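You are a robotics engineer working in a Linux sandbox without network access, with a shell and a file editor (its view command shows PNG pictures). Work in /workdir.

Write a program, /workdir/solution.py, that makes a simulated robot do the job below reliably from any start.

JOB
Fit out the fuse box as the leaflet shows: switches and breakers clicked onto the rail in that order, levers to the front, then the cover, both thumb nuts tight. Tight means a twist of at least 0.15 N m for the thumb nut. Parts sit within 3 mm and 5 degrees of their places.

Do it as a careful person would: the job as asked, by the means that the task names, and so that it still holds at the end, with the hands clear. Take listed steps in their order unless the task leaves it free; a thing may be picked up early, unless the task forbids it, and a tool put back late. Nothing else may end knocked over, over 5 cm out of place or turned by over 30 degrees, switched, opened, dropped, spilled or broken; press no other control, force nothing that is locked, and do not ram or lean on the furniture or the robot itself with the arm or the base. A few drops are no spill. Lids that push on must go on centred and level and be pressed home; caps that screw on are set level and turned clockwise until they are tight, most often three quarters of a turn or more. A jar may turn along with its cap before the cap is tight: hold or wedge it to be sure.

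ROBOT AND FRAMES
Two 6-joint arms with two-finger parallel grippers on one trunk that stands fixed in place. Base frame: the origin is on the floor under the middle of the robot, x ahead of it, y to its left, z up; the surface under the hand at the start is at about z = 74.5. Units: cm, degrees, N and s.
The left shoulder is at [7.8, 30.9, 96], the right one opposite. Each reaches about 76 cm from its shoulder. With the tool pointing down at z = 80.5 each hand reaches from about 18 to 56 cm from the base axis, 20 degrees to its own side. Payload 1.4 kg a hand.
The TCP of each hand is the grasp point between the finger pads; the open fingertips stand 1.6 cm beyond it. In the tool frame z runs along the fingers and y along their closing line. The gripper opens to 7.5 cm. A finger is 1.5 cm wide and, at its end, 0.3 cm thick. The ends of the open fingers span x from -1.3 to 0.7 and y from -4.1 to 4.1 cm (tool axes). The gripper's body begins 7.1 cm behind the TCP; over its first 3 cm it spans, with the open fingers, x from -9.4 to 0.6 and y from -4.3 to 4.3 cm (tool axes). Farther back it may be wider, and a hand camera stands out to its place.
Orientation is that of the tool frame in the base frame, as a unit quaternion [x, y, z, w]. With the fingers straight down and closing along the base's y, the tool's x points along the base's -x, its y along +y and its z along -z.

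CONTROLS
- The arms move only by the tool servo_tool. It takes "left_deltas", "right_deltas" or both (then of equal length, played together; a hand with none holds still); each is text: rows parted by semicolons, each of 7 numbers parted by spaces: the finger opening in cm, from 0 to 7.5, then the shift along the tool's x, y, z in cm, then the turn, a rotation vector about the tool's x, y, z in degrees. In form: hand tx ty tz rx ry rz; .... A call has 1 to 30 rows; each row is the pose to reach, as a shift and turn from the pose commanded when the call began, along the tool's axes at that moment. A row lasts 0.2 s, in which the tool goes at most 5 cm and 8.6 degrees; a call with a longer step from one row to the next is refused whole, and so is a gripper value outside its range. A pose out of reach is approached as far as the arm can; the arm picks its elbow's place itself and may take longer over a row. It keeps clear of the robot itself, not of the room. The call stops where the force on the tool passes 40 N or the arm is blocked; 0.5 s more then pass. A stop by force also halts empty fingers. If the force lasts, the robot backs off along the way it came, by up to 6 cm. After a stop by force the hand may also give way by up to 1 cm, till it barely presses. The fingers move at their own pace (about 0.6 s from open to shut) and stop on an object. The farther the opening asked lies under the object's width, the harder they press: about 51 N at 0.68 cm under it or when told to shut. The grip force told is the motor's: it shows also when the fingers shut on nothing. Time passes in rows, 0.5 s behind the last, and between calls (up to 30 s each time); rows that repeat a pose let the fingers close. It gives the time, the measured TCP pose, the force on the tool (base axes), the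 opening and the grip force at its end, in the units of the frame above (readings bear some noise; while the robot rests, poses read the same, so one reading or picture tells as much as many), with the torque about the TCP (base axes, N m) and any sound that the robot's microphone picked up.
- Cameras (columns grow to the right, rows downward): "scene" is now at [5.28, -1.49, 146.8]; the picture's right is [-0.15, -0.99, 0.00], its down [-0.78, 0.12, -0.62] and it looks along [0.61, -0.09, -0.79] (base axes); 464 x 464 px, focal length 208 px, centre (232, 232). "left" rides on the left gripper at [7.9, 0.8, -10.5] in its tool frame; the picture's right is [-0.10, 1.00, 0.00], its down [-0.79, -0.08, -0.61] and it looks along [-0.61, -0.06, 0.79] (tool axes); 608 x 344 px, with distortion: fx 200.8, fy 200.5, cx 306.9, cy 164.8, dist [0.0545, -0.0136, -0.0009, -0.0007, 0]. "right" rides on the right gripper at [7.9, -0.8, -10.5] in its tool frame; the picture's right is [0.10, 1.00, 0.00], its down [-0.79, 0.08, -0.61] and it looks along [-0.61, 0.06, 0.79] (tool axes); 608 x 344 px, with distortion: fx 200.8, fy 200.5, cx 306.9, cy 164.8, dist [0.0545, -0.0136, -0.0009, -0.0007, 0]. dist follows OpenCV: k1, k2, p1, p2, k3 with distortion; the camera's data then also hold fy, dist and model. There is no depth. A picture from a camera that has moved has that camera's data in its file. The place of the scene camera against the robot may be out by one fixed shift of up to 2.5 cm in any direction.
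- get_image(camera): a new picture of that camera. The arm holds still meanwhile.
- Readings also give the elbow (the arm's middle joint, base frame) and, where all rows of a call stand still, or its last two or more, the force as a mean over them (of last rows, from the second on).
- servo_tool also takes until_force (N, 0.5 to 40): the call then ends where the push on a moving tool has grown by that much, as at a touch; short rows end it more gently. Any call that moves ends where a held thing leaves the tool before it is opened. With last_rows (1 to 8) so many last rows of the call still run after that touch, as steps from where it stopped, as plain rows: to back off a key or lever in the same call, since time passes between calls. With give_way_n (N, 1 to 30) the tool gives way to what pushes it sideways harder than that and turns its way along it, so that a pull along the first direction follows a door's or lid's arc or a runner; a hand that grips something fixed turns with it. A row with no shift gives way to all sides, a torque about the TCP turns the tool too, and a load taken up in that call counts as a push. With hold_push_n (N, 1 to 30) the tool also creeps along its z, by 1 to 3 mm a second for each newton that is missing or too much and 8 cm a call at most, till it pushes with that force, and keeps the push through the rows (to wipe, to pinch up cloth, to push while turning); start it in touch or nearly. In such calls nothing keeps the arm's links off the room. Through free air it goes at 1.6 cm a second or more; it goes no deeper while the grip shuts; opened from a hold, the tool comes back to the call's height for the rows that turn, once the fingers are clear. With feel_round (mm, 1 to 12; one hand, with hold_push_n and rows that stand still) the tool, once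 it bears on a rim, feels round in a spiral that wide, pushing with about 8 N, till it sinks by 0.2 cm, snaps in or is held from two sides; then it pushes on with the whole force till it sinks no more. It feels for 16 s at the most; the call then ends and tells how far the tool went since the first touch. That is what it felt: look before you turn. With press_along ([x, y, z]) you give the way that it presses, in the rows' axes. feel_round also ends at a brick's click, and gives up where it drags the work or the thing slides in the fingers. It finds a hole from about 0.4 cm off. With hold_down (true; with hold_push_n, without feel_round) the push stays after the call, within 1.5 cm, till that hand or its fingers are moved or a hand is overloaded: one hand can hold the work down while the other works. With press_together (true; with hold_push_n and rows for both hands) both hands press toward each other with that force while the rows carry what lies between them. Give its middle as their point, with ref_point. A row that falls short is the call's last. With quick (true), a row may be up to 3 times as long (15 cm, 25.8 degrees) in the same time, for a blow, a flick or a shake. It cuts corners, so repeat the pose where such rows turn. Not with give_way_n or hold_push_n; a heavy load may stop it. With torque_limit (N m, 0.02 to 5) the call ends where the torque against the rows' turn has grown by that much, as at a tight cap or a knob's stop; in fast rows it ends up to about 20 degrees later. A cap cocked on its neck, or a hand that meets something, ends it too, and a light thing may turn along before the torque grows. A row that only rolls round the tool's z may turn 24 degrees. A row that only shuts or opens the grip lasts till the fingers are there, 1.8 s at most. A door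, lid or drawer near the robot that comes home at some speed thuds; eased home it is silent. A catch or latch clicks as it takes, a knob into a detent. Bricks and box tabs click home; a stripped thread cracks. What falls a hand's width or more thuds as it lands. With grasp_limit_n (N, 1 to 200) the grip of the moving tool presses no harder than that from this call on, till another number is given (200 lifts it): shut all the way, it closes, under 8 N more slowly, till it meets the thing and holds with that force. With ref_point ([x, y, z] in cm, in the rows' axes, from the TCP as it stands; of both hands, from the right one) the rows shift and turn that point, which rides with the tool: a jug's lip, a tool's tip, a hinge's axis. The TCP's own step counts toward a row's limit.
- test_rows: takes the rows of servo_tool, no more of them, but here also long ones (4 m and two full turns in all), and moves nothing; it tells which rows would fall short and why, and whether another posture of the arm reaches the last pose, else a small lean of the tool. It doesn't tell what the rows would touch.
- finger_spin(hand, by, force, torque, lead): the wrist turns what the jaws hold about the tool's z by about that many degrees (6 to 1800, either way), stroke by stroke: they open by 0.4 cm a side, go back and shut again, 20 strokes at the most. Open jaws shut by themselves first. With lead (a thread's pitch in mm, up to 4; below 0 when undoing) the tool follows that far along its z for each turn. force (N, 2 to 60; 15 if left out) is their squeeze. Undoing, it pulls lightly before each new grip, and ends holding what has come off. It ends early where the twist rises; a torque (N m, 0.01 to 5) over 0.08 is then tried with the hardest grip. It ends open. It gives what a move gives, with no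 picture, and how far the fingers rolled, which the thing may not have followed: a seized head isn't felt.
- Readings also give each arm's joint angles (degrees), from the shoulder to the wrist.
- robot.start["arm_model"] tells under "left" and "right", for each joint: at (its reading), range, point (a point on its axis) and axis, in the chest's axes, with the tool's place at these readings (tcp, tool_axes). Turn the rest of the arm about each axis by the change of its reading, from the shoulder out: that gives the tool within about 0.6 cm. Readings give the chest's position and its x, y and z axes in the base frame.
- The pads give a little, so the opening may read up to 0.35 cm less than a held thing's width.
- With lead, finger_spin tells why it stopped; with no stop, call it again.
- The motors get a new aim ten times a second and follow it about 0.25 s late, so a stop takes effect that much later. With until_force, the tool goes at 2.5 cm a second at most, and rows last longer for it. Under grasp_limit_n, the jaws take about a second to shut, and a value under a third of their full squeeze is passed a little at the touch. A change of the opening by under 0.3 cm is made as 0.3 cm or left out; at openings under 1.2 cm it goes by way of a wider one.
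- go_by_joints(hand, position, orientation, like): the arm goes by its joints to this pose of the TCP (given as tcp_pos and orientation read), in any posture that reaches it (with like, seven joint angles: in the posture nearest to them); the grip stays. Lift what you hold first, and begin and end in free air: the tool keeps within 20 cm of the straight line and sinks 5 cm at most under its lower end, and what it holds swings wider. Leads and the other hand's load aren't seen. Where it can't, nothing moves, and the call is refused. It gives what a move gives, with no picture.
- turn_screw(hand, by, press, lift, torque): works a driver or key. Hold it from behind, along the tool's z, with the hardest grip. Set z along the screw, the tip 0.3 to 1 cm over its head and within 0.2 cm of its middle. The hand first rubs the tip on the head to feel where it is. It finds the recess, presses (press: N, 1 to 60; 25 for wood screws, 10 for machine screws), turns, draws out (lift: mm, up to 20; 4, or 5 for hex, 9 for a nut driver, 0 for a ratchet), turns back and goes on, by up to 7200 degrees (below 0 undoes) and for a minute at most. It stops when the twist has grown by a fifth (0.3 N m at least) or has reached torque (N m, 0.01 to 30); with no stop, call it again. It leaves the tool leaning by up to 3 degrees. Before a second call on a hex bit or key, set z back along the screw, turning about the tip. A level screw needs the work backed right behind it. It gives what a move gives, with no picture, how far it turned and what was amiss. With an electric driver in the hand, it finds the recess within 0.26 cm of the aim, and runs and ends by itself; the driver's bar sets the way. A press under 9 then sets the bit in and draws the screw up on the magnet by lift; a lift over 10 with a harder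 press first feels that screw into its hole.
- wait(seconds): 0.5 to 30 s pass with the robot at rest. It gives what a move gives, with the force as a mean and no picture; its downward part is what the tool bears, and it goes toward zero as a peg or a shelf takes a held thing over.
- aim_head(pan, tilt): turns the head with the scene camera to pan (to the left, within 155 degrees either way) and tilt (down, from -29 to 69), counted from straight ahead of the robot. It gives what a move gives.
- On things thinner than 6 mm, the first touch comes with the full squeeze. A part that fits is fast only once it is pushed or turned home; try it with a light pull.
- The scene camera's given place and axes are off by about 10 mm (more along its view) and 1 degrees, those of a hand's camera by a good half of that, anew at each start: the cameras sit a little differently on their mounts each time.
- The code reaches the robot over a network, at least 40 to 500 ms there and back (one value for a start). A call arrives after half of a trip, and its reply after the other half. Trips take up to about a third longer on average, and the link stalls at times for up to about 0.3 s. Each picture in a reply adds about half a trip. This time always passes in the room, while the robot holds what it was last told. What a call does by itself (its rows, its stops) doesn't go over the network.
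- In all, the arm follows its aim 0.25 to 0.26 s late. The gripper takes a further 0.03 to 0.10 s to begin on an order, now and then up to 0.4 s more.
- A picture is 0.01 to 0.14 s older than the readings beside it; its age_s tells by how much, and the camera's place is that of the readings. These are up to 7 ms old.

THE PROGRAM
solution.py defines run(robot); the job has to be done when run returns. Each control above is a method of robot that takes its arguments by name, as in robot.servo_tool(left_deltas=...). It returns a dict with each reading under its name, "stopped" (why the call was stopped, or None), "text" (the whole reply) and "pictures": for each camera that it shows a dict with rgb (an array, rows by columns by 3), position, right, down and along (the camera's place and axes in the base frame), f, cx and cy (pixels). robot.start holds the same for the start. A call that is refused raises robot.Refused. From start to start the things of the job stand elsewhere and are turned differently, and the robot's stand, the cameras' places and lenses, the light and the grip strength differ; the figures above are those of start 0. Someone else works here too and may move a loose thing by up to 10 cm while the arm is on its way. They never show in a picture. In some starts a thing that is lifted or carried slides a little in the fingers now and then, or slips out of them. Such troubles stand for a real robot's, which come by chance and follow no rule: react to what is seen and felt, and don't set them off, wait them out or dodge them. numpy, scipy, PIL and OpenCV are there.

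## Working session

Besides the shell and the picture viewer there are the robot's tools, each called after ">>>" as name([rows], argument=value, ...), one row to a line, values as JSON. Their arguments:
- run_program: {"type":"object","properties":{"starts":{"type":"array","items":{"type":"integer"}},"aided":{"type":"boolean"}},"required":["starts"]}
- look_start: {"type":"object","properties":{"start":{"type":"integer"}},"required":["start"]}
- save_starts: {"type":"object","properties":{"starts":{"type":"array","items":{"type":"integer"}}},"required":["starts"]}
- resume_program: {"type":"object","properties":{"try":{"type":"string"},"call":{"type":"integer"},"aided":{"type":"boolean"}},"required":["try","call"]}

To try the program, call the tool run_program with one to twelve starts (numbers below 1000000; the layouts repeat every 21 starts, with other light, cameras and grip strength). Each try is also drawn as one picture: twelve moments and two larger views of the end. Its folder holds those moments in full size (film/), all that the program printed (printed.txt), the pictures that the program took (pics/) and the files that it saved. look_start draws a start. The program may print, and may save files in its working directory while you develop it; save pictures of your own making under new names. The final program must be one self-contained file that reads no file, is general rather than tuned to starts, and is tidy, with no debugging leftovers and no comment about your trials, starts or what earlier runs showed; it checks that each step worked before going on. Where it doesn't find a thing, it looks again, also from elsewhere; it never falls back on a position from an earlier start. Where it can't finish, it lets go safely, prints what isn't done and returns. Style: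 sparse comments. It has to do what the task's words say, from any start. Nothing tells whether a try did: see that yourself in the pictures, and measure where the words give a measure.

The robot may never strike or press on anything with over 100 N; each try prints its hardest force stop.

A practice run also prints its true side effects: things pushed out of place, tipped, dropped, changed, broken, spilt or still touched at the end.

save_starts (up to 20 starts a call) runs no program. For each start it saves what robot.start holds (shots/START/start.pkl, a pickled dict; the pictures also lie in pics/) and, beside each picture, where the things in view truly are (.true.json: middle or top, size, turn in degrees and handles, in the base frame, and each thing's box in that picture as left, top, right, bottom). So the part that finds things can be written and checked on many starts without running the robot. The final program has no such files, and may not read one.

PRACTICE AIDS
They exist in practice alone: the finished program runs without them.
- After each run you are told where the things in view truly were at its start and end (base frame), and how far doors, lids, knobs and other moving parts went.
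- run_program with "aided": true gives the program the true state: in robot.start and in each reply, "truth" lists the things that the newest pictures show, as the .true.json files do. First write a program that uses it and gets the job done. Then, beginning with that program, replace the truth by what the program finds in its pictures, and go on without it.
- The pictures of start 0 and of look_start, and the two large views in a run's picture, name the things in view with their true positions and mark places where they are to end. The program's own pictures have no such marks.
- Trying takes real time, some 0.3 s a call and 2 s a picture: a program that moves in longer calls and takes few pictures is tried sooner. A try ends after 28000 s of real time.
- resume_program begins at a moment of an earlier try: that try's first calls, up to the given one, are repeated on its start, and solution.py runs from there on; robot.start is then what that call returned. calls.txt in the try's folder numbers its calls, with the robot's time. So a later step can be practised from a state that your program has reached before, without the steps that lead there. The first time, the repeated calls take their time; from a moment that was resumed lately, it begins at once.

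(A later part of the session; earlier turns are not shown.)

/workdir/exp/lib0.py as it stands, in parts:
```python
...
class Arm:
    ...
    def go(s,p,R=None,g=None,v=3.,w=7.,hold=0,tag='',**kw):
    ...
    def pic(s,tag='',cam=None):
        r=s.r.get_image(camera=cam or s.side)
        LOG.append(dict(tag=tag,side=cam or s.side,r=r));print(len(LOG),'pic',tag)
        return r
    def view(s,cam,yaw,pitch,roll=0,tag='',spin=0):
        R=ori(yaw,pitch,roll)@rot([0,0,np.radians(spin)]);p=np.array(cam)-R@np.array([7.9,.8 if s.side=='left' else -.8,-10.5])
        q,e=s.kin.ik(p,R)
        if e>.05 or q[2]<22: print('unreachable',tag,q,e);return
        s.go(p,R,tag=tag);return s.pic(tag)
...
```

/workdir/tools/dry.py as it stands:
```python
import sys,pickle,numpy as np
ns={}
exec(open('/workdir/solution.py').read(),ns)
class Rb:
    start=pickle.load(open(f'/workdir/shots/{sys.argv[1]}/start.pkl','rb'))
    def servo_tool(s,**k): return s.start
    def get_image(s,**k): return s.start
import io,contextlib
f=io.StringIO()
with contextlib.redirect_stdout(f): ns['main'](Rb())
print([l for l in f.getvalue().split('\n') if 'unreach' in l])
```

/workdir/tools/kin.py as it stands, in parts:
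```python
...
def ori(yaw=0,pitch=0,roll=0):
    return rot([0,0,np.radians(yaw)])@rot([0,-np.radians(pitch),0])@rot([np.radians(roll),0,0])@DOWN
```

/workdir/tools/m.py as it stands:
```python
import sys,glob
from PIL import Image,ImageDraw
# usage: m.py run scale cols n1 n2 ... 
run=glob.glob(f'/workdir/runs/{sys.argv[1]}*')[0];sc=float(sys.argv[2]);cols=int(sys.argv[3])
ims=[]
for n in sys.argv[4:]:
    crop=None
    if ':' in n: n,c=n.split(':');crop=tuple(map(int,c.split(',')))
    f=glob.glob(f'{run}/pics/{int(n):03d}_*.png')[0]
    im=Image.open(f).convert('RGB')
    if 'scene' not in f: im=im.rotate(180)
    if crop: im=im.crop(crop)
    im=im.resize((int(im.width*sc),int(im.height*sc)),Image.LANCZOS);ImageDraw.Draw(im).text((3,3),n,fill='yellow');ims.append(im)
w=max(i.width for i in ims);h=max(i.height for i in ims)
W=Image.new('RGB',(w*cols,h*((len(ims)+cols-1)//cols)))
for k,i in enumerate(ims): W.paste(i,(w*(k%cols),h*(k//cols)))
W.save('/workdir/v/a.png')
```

View /workdir/v/b.png

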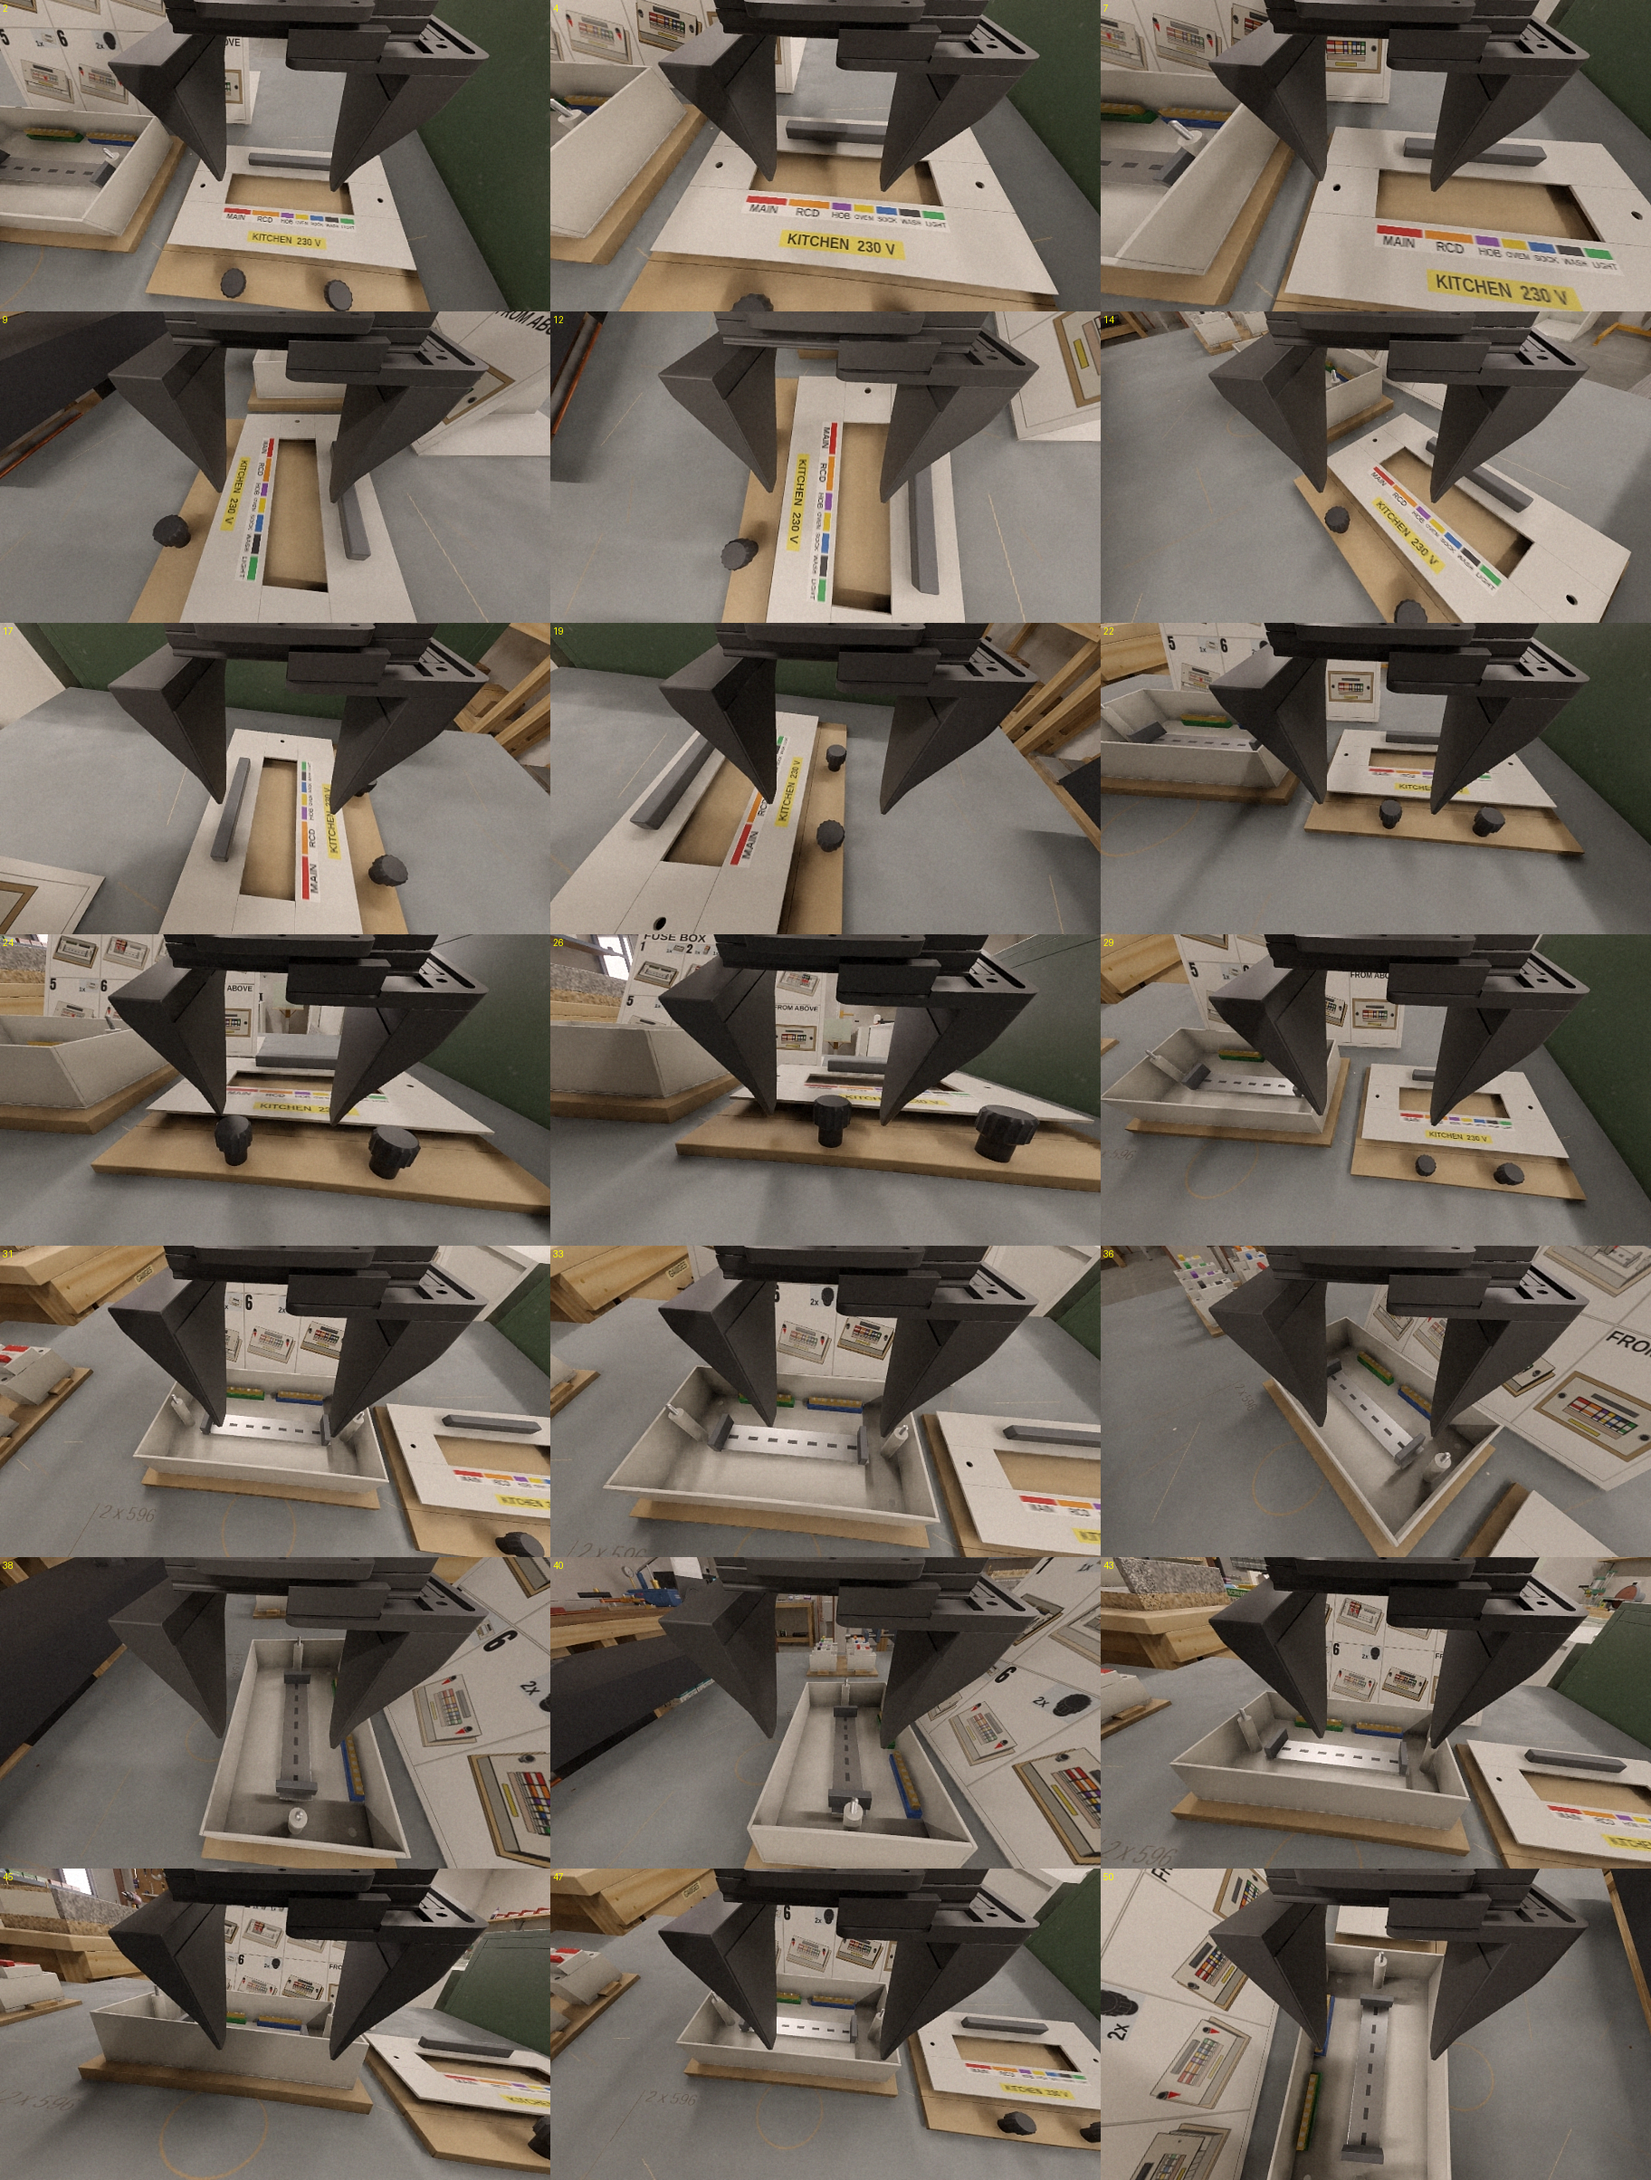

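View /workdir/v/a.png

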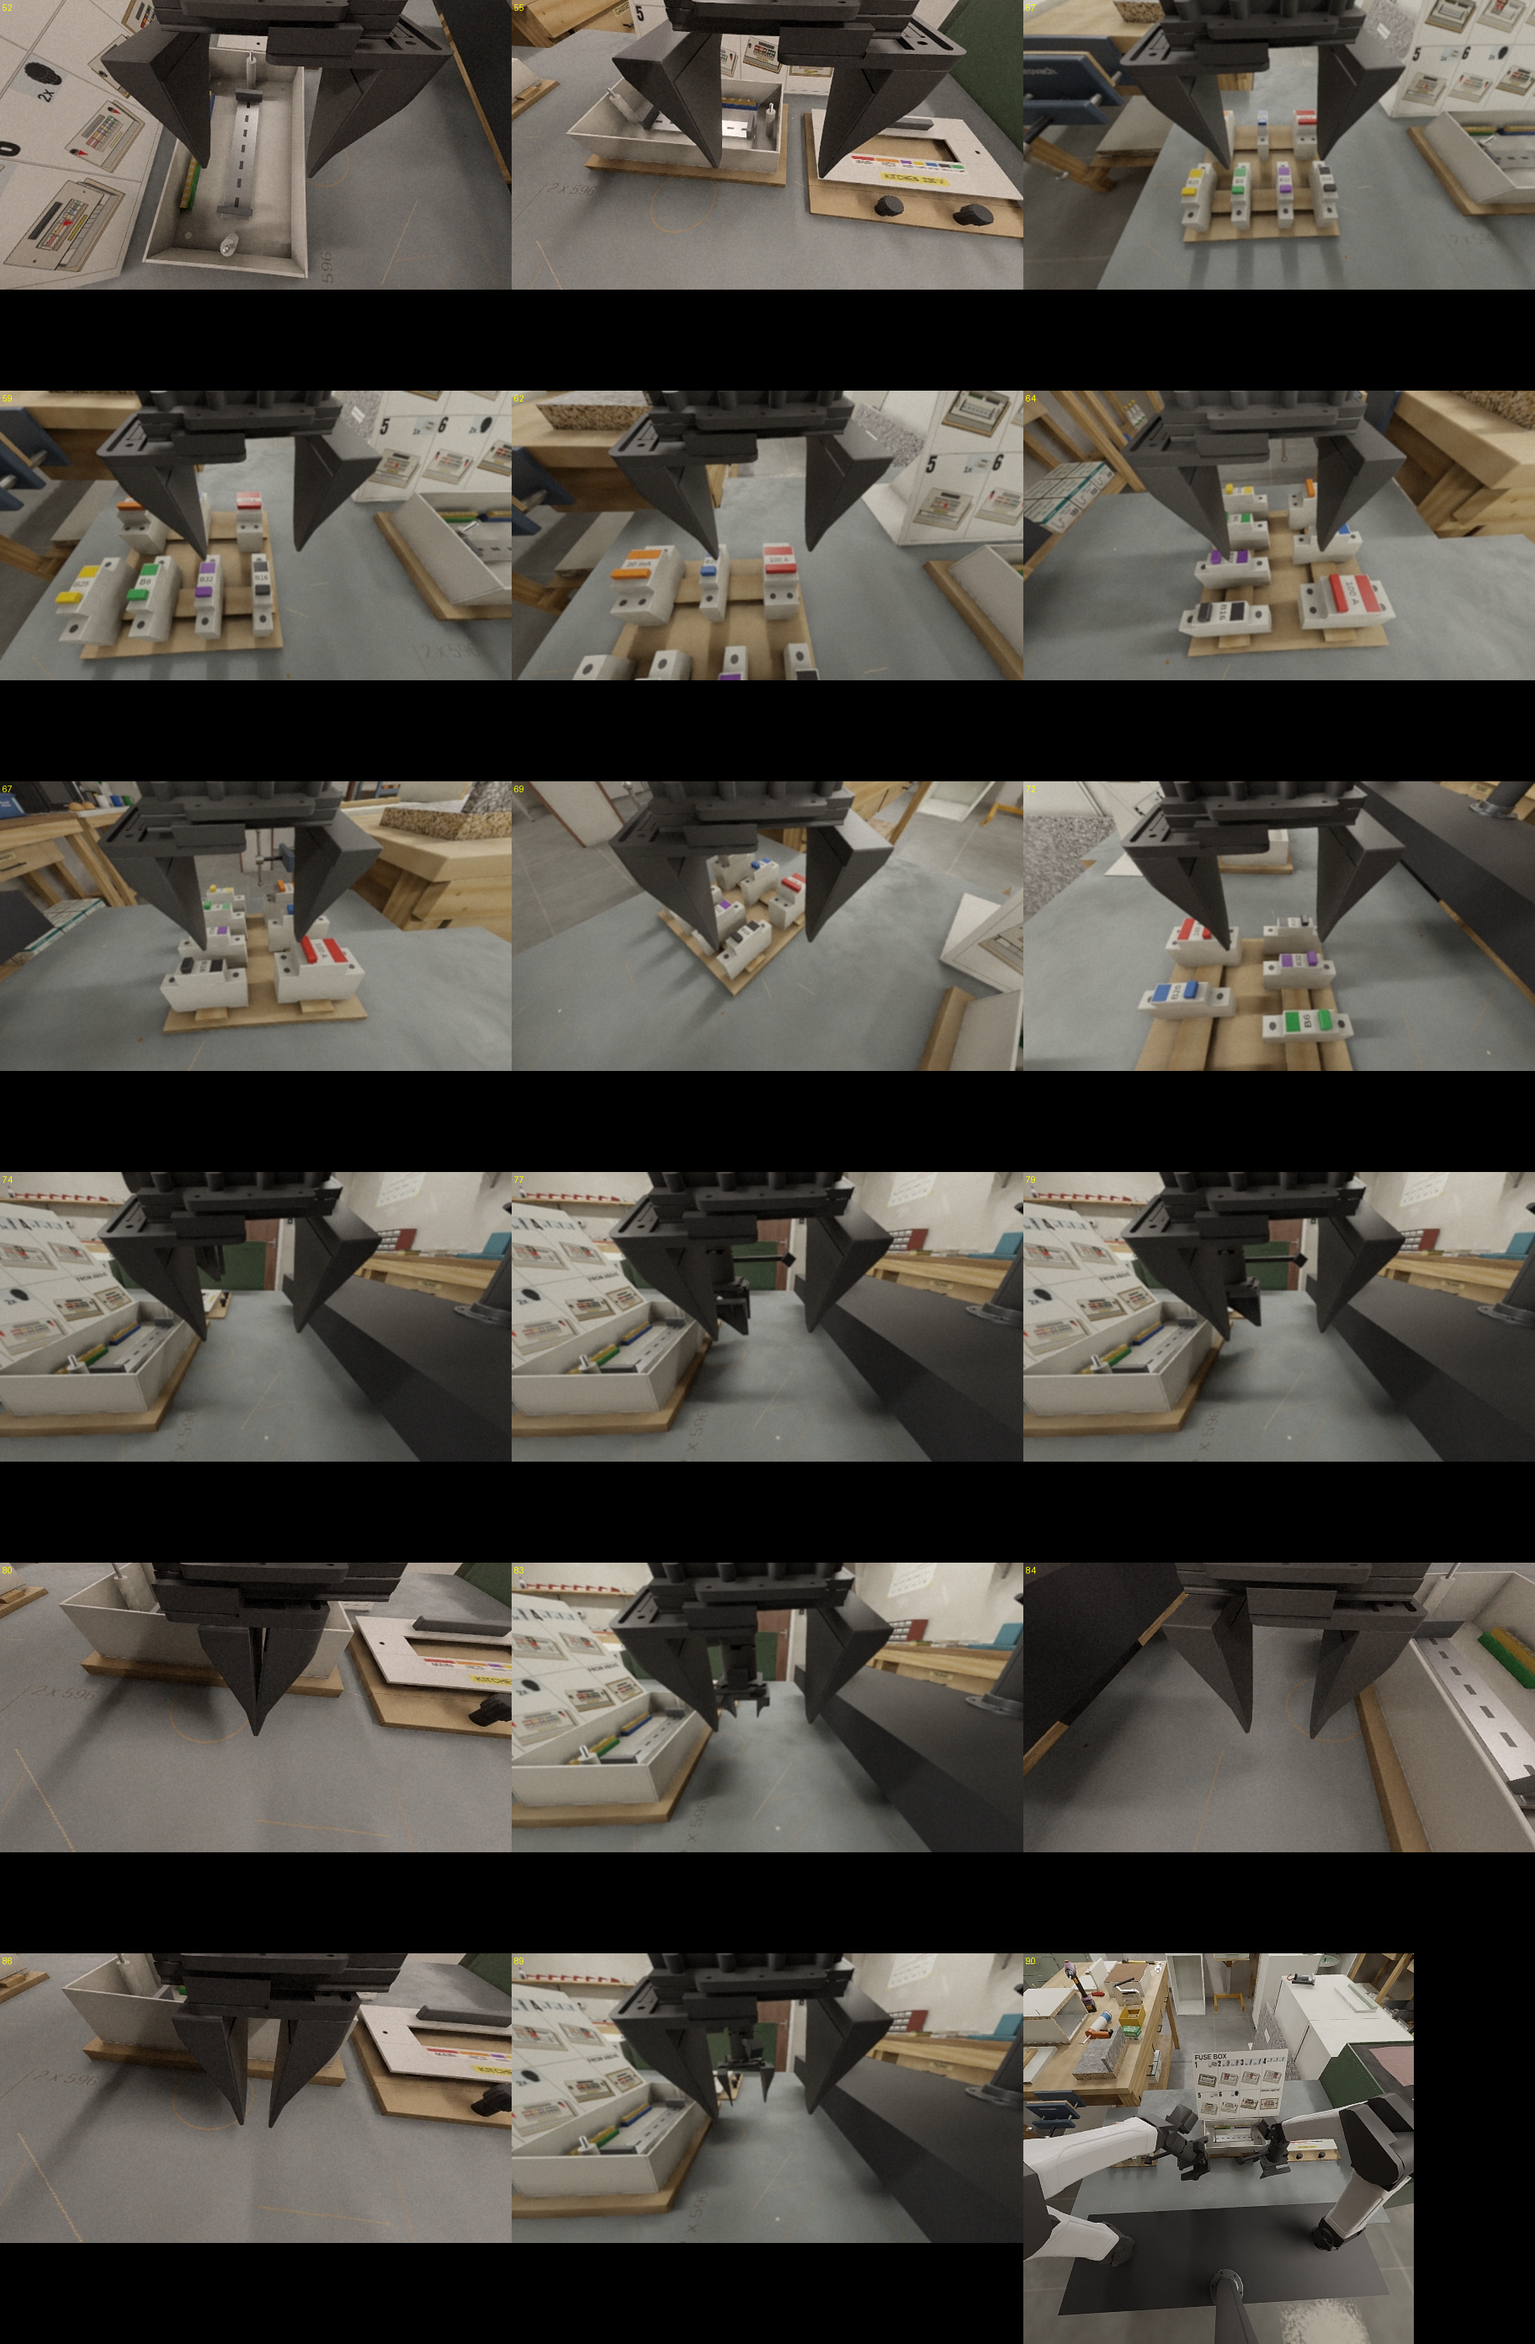

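```bash
cd /workdir; python3 tools/m.py 005 3.2 1 33:50,120,440,344 38:180,70,480,344 ; cp v/a.png v/b.png; python3 - <<'E'
from PIL import Image
import numpy as np,pickle
from scipy.spatial.transform import Rotation as Rot
np.set_printoptions(precision=3,suppress=True)
for s in range(6):
    d=pickle.load(open(f'/workdir/shots/{s}/start.pkl','rb'))
    for side in('left','right'):
        c=d['pictures'][side];R=Rot.from_quat(d[side+'_orientation']).as_matrix()
        print(s,side,R.T@(c['position']-d[side+'_tcp_pos']),R.T@c['right'],R.T@c['along'],c['f'],c['cx'],c['cy'],c['dist'])
W=Image.new('RGB',(608*3,344*4))
for i in range(12):
    W.paste(Image.open(f'/workdir/shots/{i+1}/pics/000_right.png').rotate(180),(608*(i%3),344*(i//3)))
W.save('/workdir/v/a.png')
E
```

```text
0 left [  7.951   0.744 -10.34 ] [-0.097  0.995 -0.   ] [-0.611 -0.059  0.79 ] 200.8 306.9 164.8 [ 0.054 -0.014 -0.001 -0.001  0.   ]
0 right [  7.981  -0.71  -10.558] [0.099 0.995 0.001] [-0.61   0.059  0.79 ] 200.8 306.9 164.8 [ 0.054 -0.014 -0.001 -0.001  0.   ]
1 left [  7.924   0.783 -10.377] [-0.099  0.995 -0.001] [-0.609 -0.059  0.791] 200.8 306.9 164.8 [ 0.054 -0.014 -0.001 -0.001  0.   ]
1 right [  7.874  -0.779 -10.544] [0.096 0.995 0.001] [-0.61   0.058  0.791] 200.8 306.9 164.8 [ 0.054 -0.014 -0.001 -0.001  0.   ]
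2 left [  7.911   0.79  -10.334] [-0.098  0.995 -0.001] [-0.611 -0.059  0.79 ] 200.8 306.9 164.8 [ 0.054 -0.014 -0.001 -0.001  0.   ]
2 right [  7.939  -0.826 -10.514] [ 0.098  0.995 -0.001] [-0.61   0.061  0.79 ] 200.8 306.9 164.8 [ 0.054 -0.014 -0.001 -0.001  0.   ]
3 left [  7.869   0.8   -10.324] [-0.098  0.995 -0.   ] [-0.61 -0.06  0.79] 200.8 306.9 164.8 [ 0.054 -0.014 -0.001 -0.001  0.   ]
3 right [  7.886  -0.864 -10.561] [0.099 0.995 0.001] [-0.608  0.06   0.792] 200.8 306.9 164.8 [ 0.054 -0.014 -0.001 -0.001  0.   ]
4 left [  7.882   0.765 -10.36 ] [-0.097  0.995 -0.002] [-0.61  -0.058  0.79 ] 200.8 306.9 164.8 [ 0.054 -0.014 -0.001 -0.001  0.   ]
4 right [  7.955  -0.854 -10.532] [ 0.098  0.995 -0.002] [-0.609  0.061  0.791] 200.8 306.9 164.8 [ 0.054 -0.014 -0.001 -0.001  0.   ]
5 left [  7.88    0.7   -10.361] [-0.099  0.995 -0.002] [-0.608 -0.059  0.792] 200.8 306.9 164.8 [ 0.054 -0.014 -0.001 -0.001  0.   ]
5 right [  7.978  -0.753 -10.548] [0.095 0.996 0.   ] [-0.607  0.058  0.793] 200.8 306.9 164.8 [ 0.054 -0.014 -0.001 -0.001  0.   ]
```

View /workdir/v/b.png

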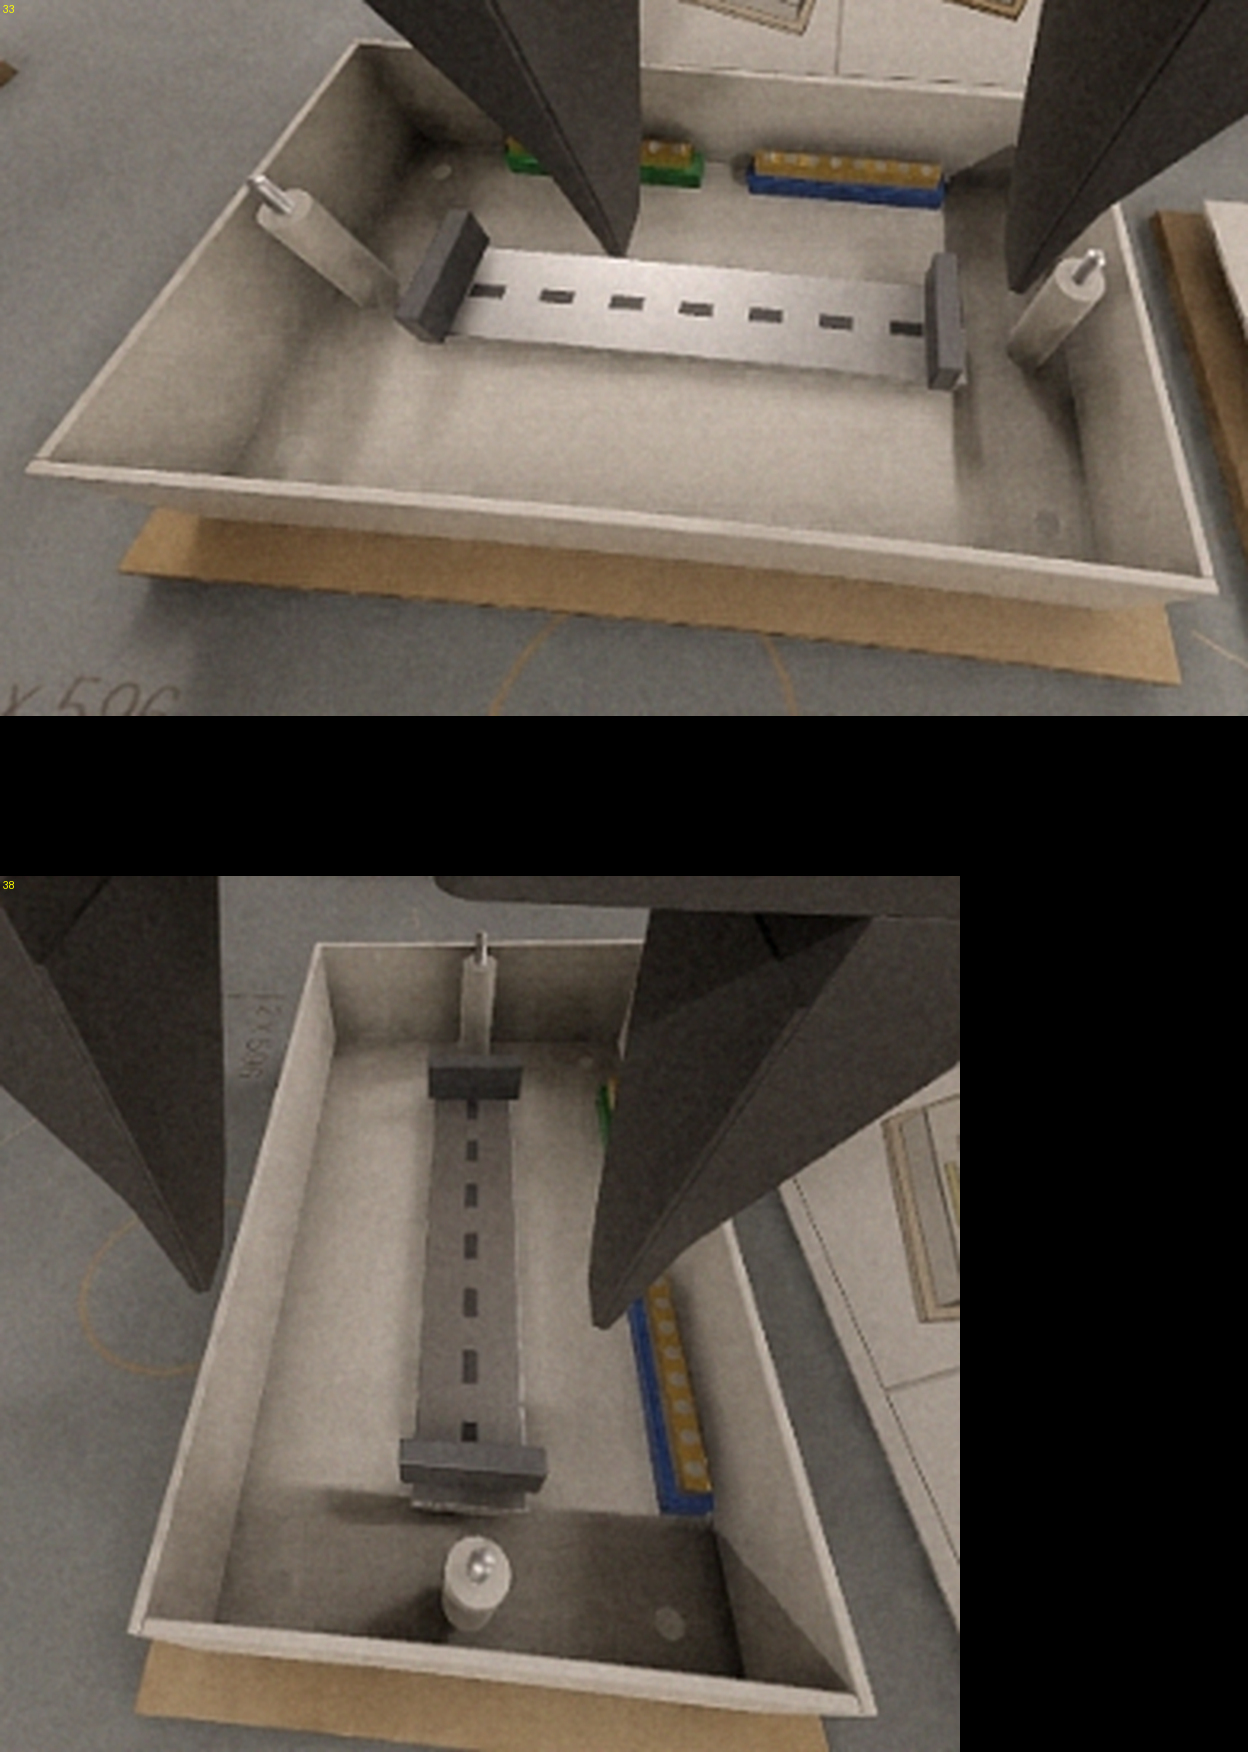

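View /workdir/v/a.png

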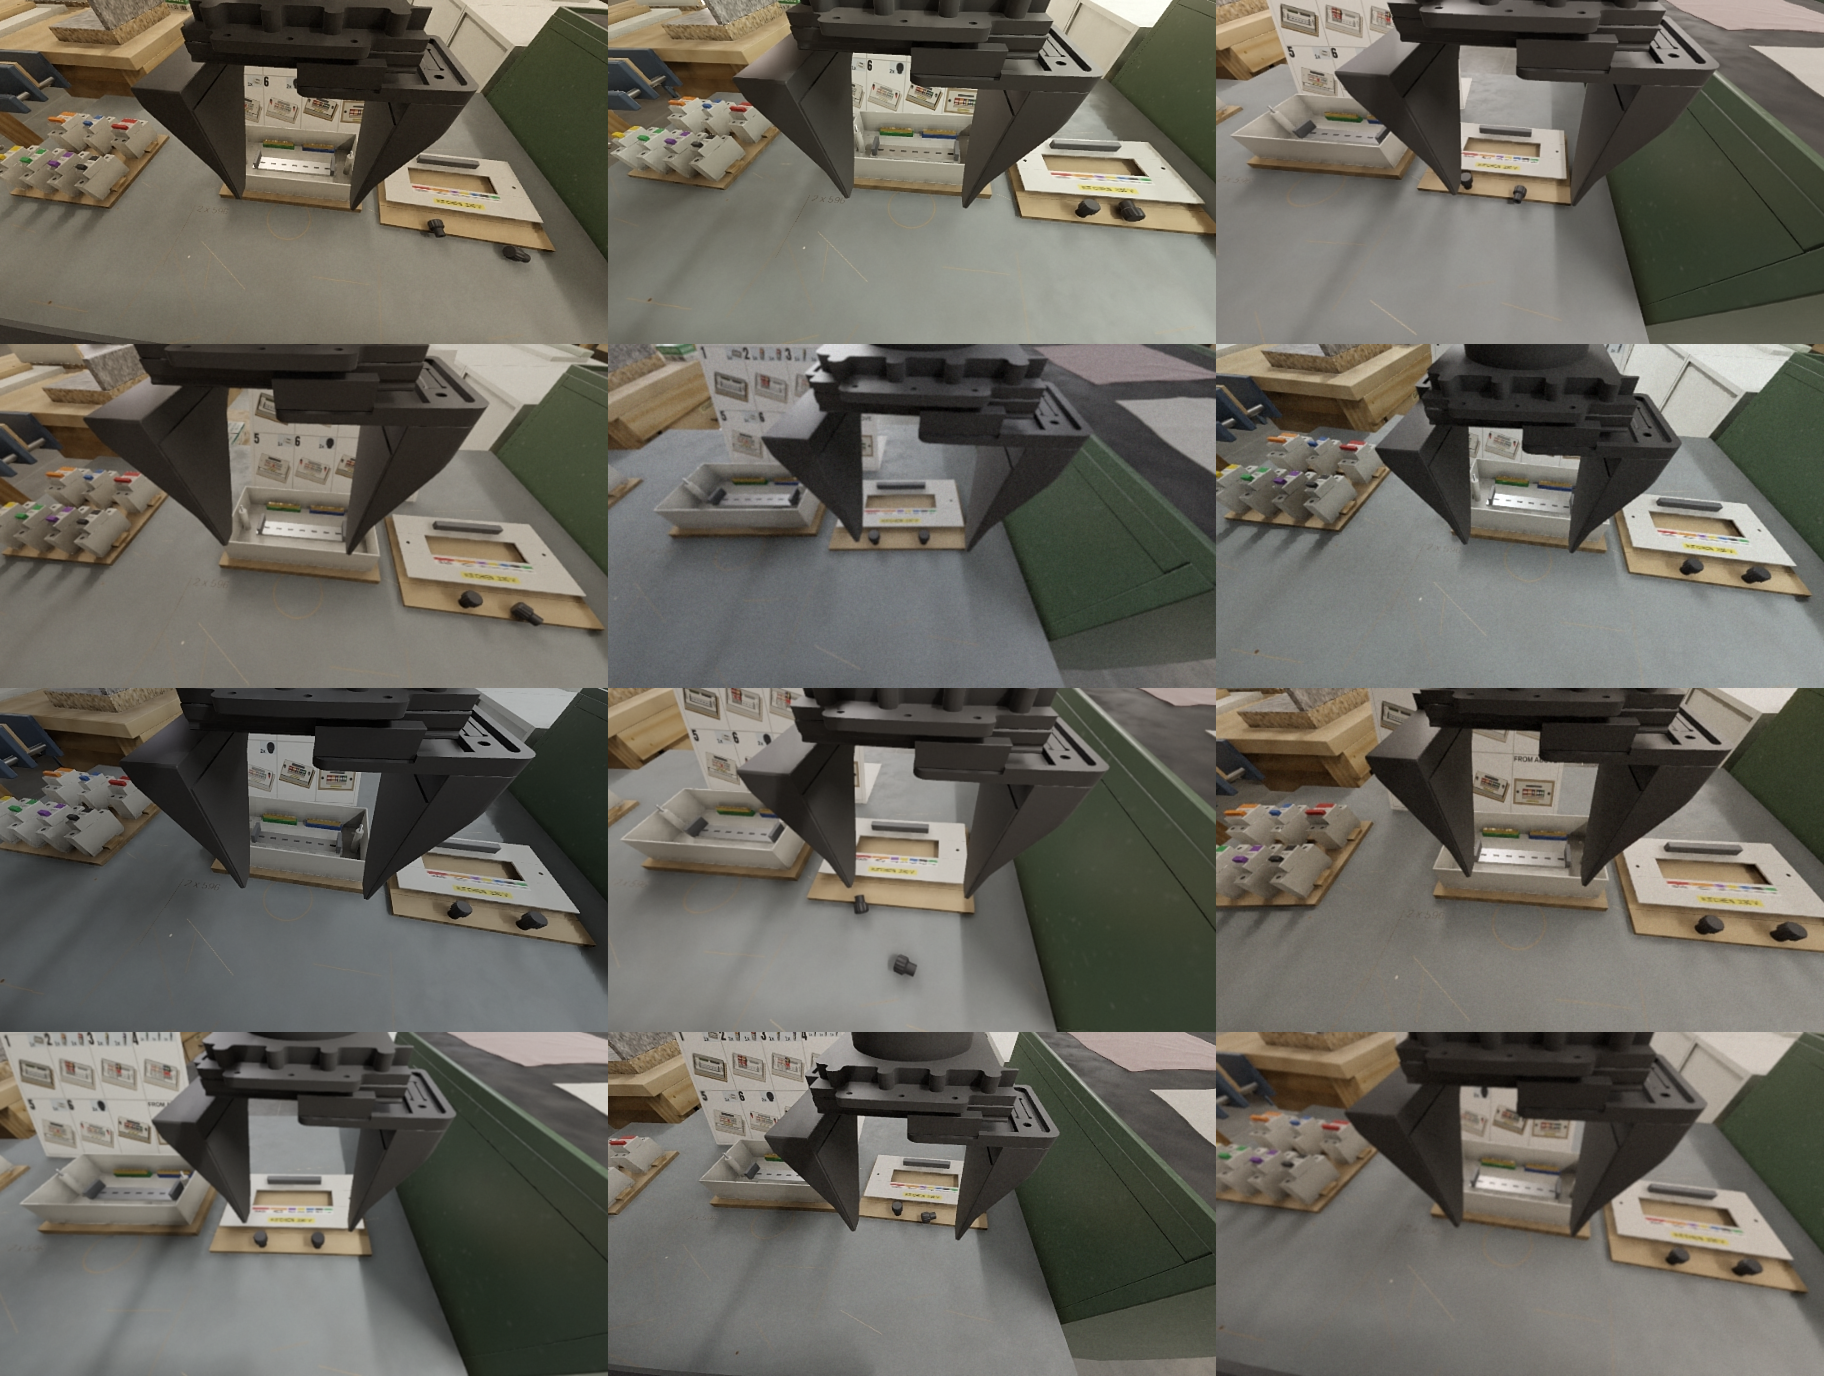

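```bash
cd /workdir; cat > exp/e3.py <<'E'
def main(robot):
    L=Arm(robot,'left');R=Arm(robot,'right')
    cov=[t for t in robot.start['truth'] if t['name']=='fuse box cover'][0]['centre']
    R.go([29,-22,92],ori(0,-10));L.go([31,cov[1]+58,92],ori(0,-10))
    for g in (7.5,5,2.5,0.5):
        for A in (L,R):
            A.go(A.p,g=g,hold=3);A.pic('f%g'%g)
    L.go([30,14,94],ori(),g=7.5)
    R.go([32,-14,94],ori(),g=7.5)
    R.go([32,-14,79],ori())
    L.view([33,10,90],-90,55,tag='grip')
    R.go([32,-14,79],ori(),g=0,hold=3);L.pic('grip')
    R.go([29,-11,79],ori(90),g=2.4);L.pic('grip')
E
cat tools/kin.py exp/lib0.py exp/e3.py > solution.py; python3 tools/dry.py 15
```

```text
Traceback (most recent call last):
  File "/workdir/tools/dry.py", line 10, in <module>
    with contextlib.redirect_stdout(f): ns['main'](Rb())
                                        ~~~~~~~~~~^^^^^^
  File "<string>", line 84, in main
KeyError: 'truth'
```

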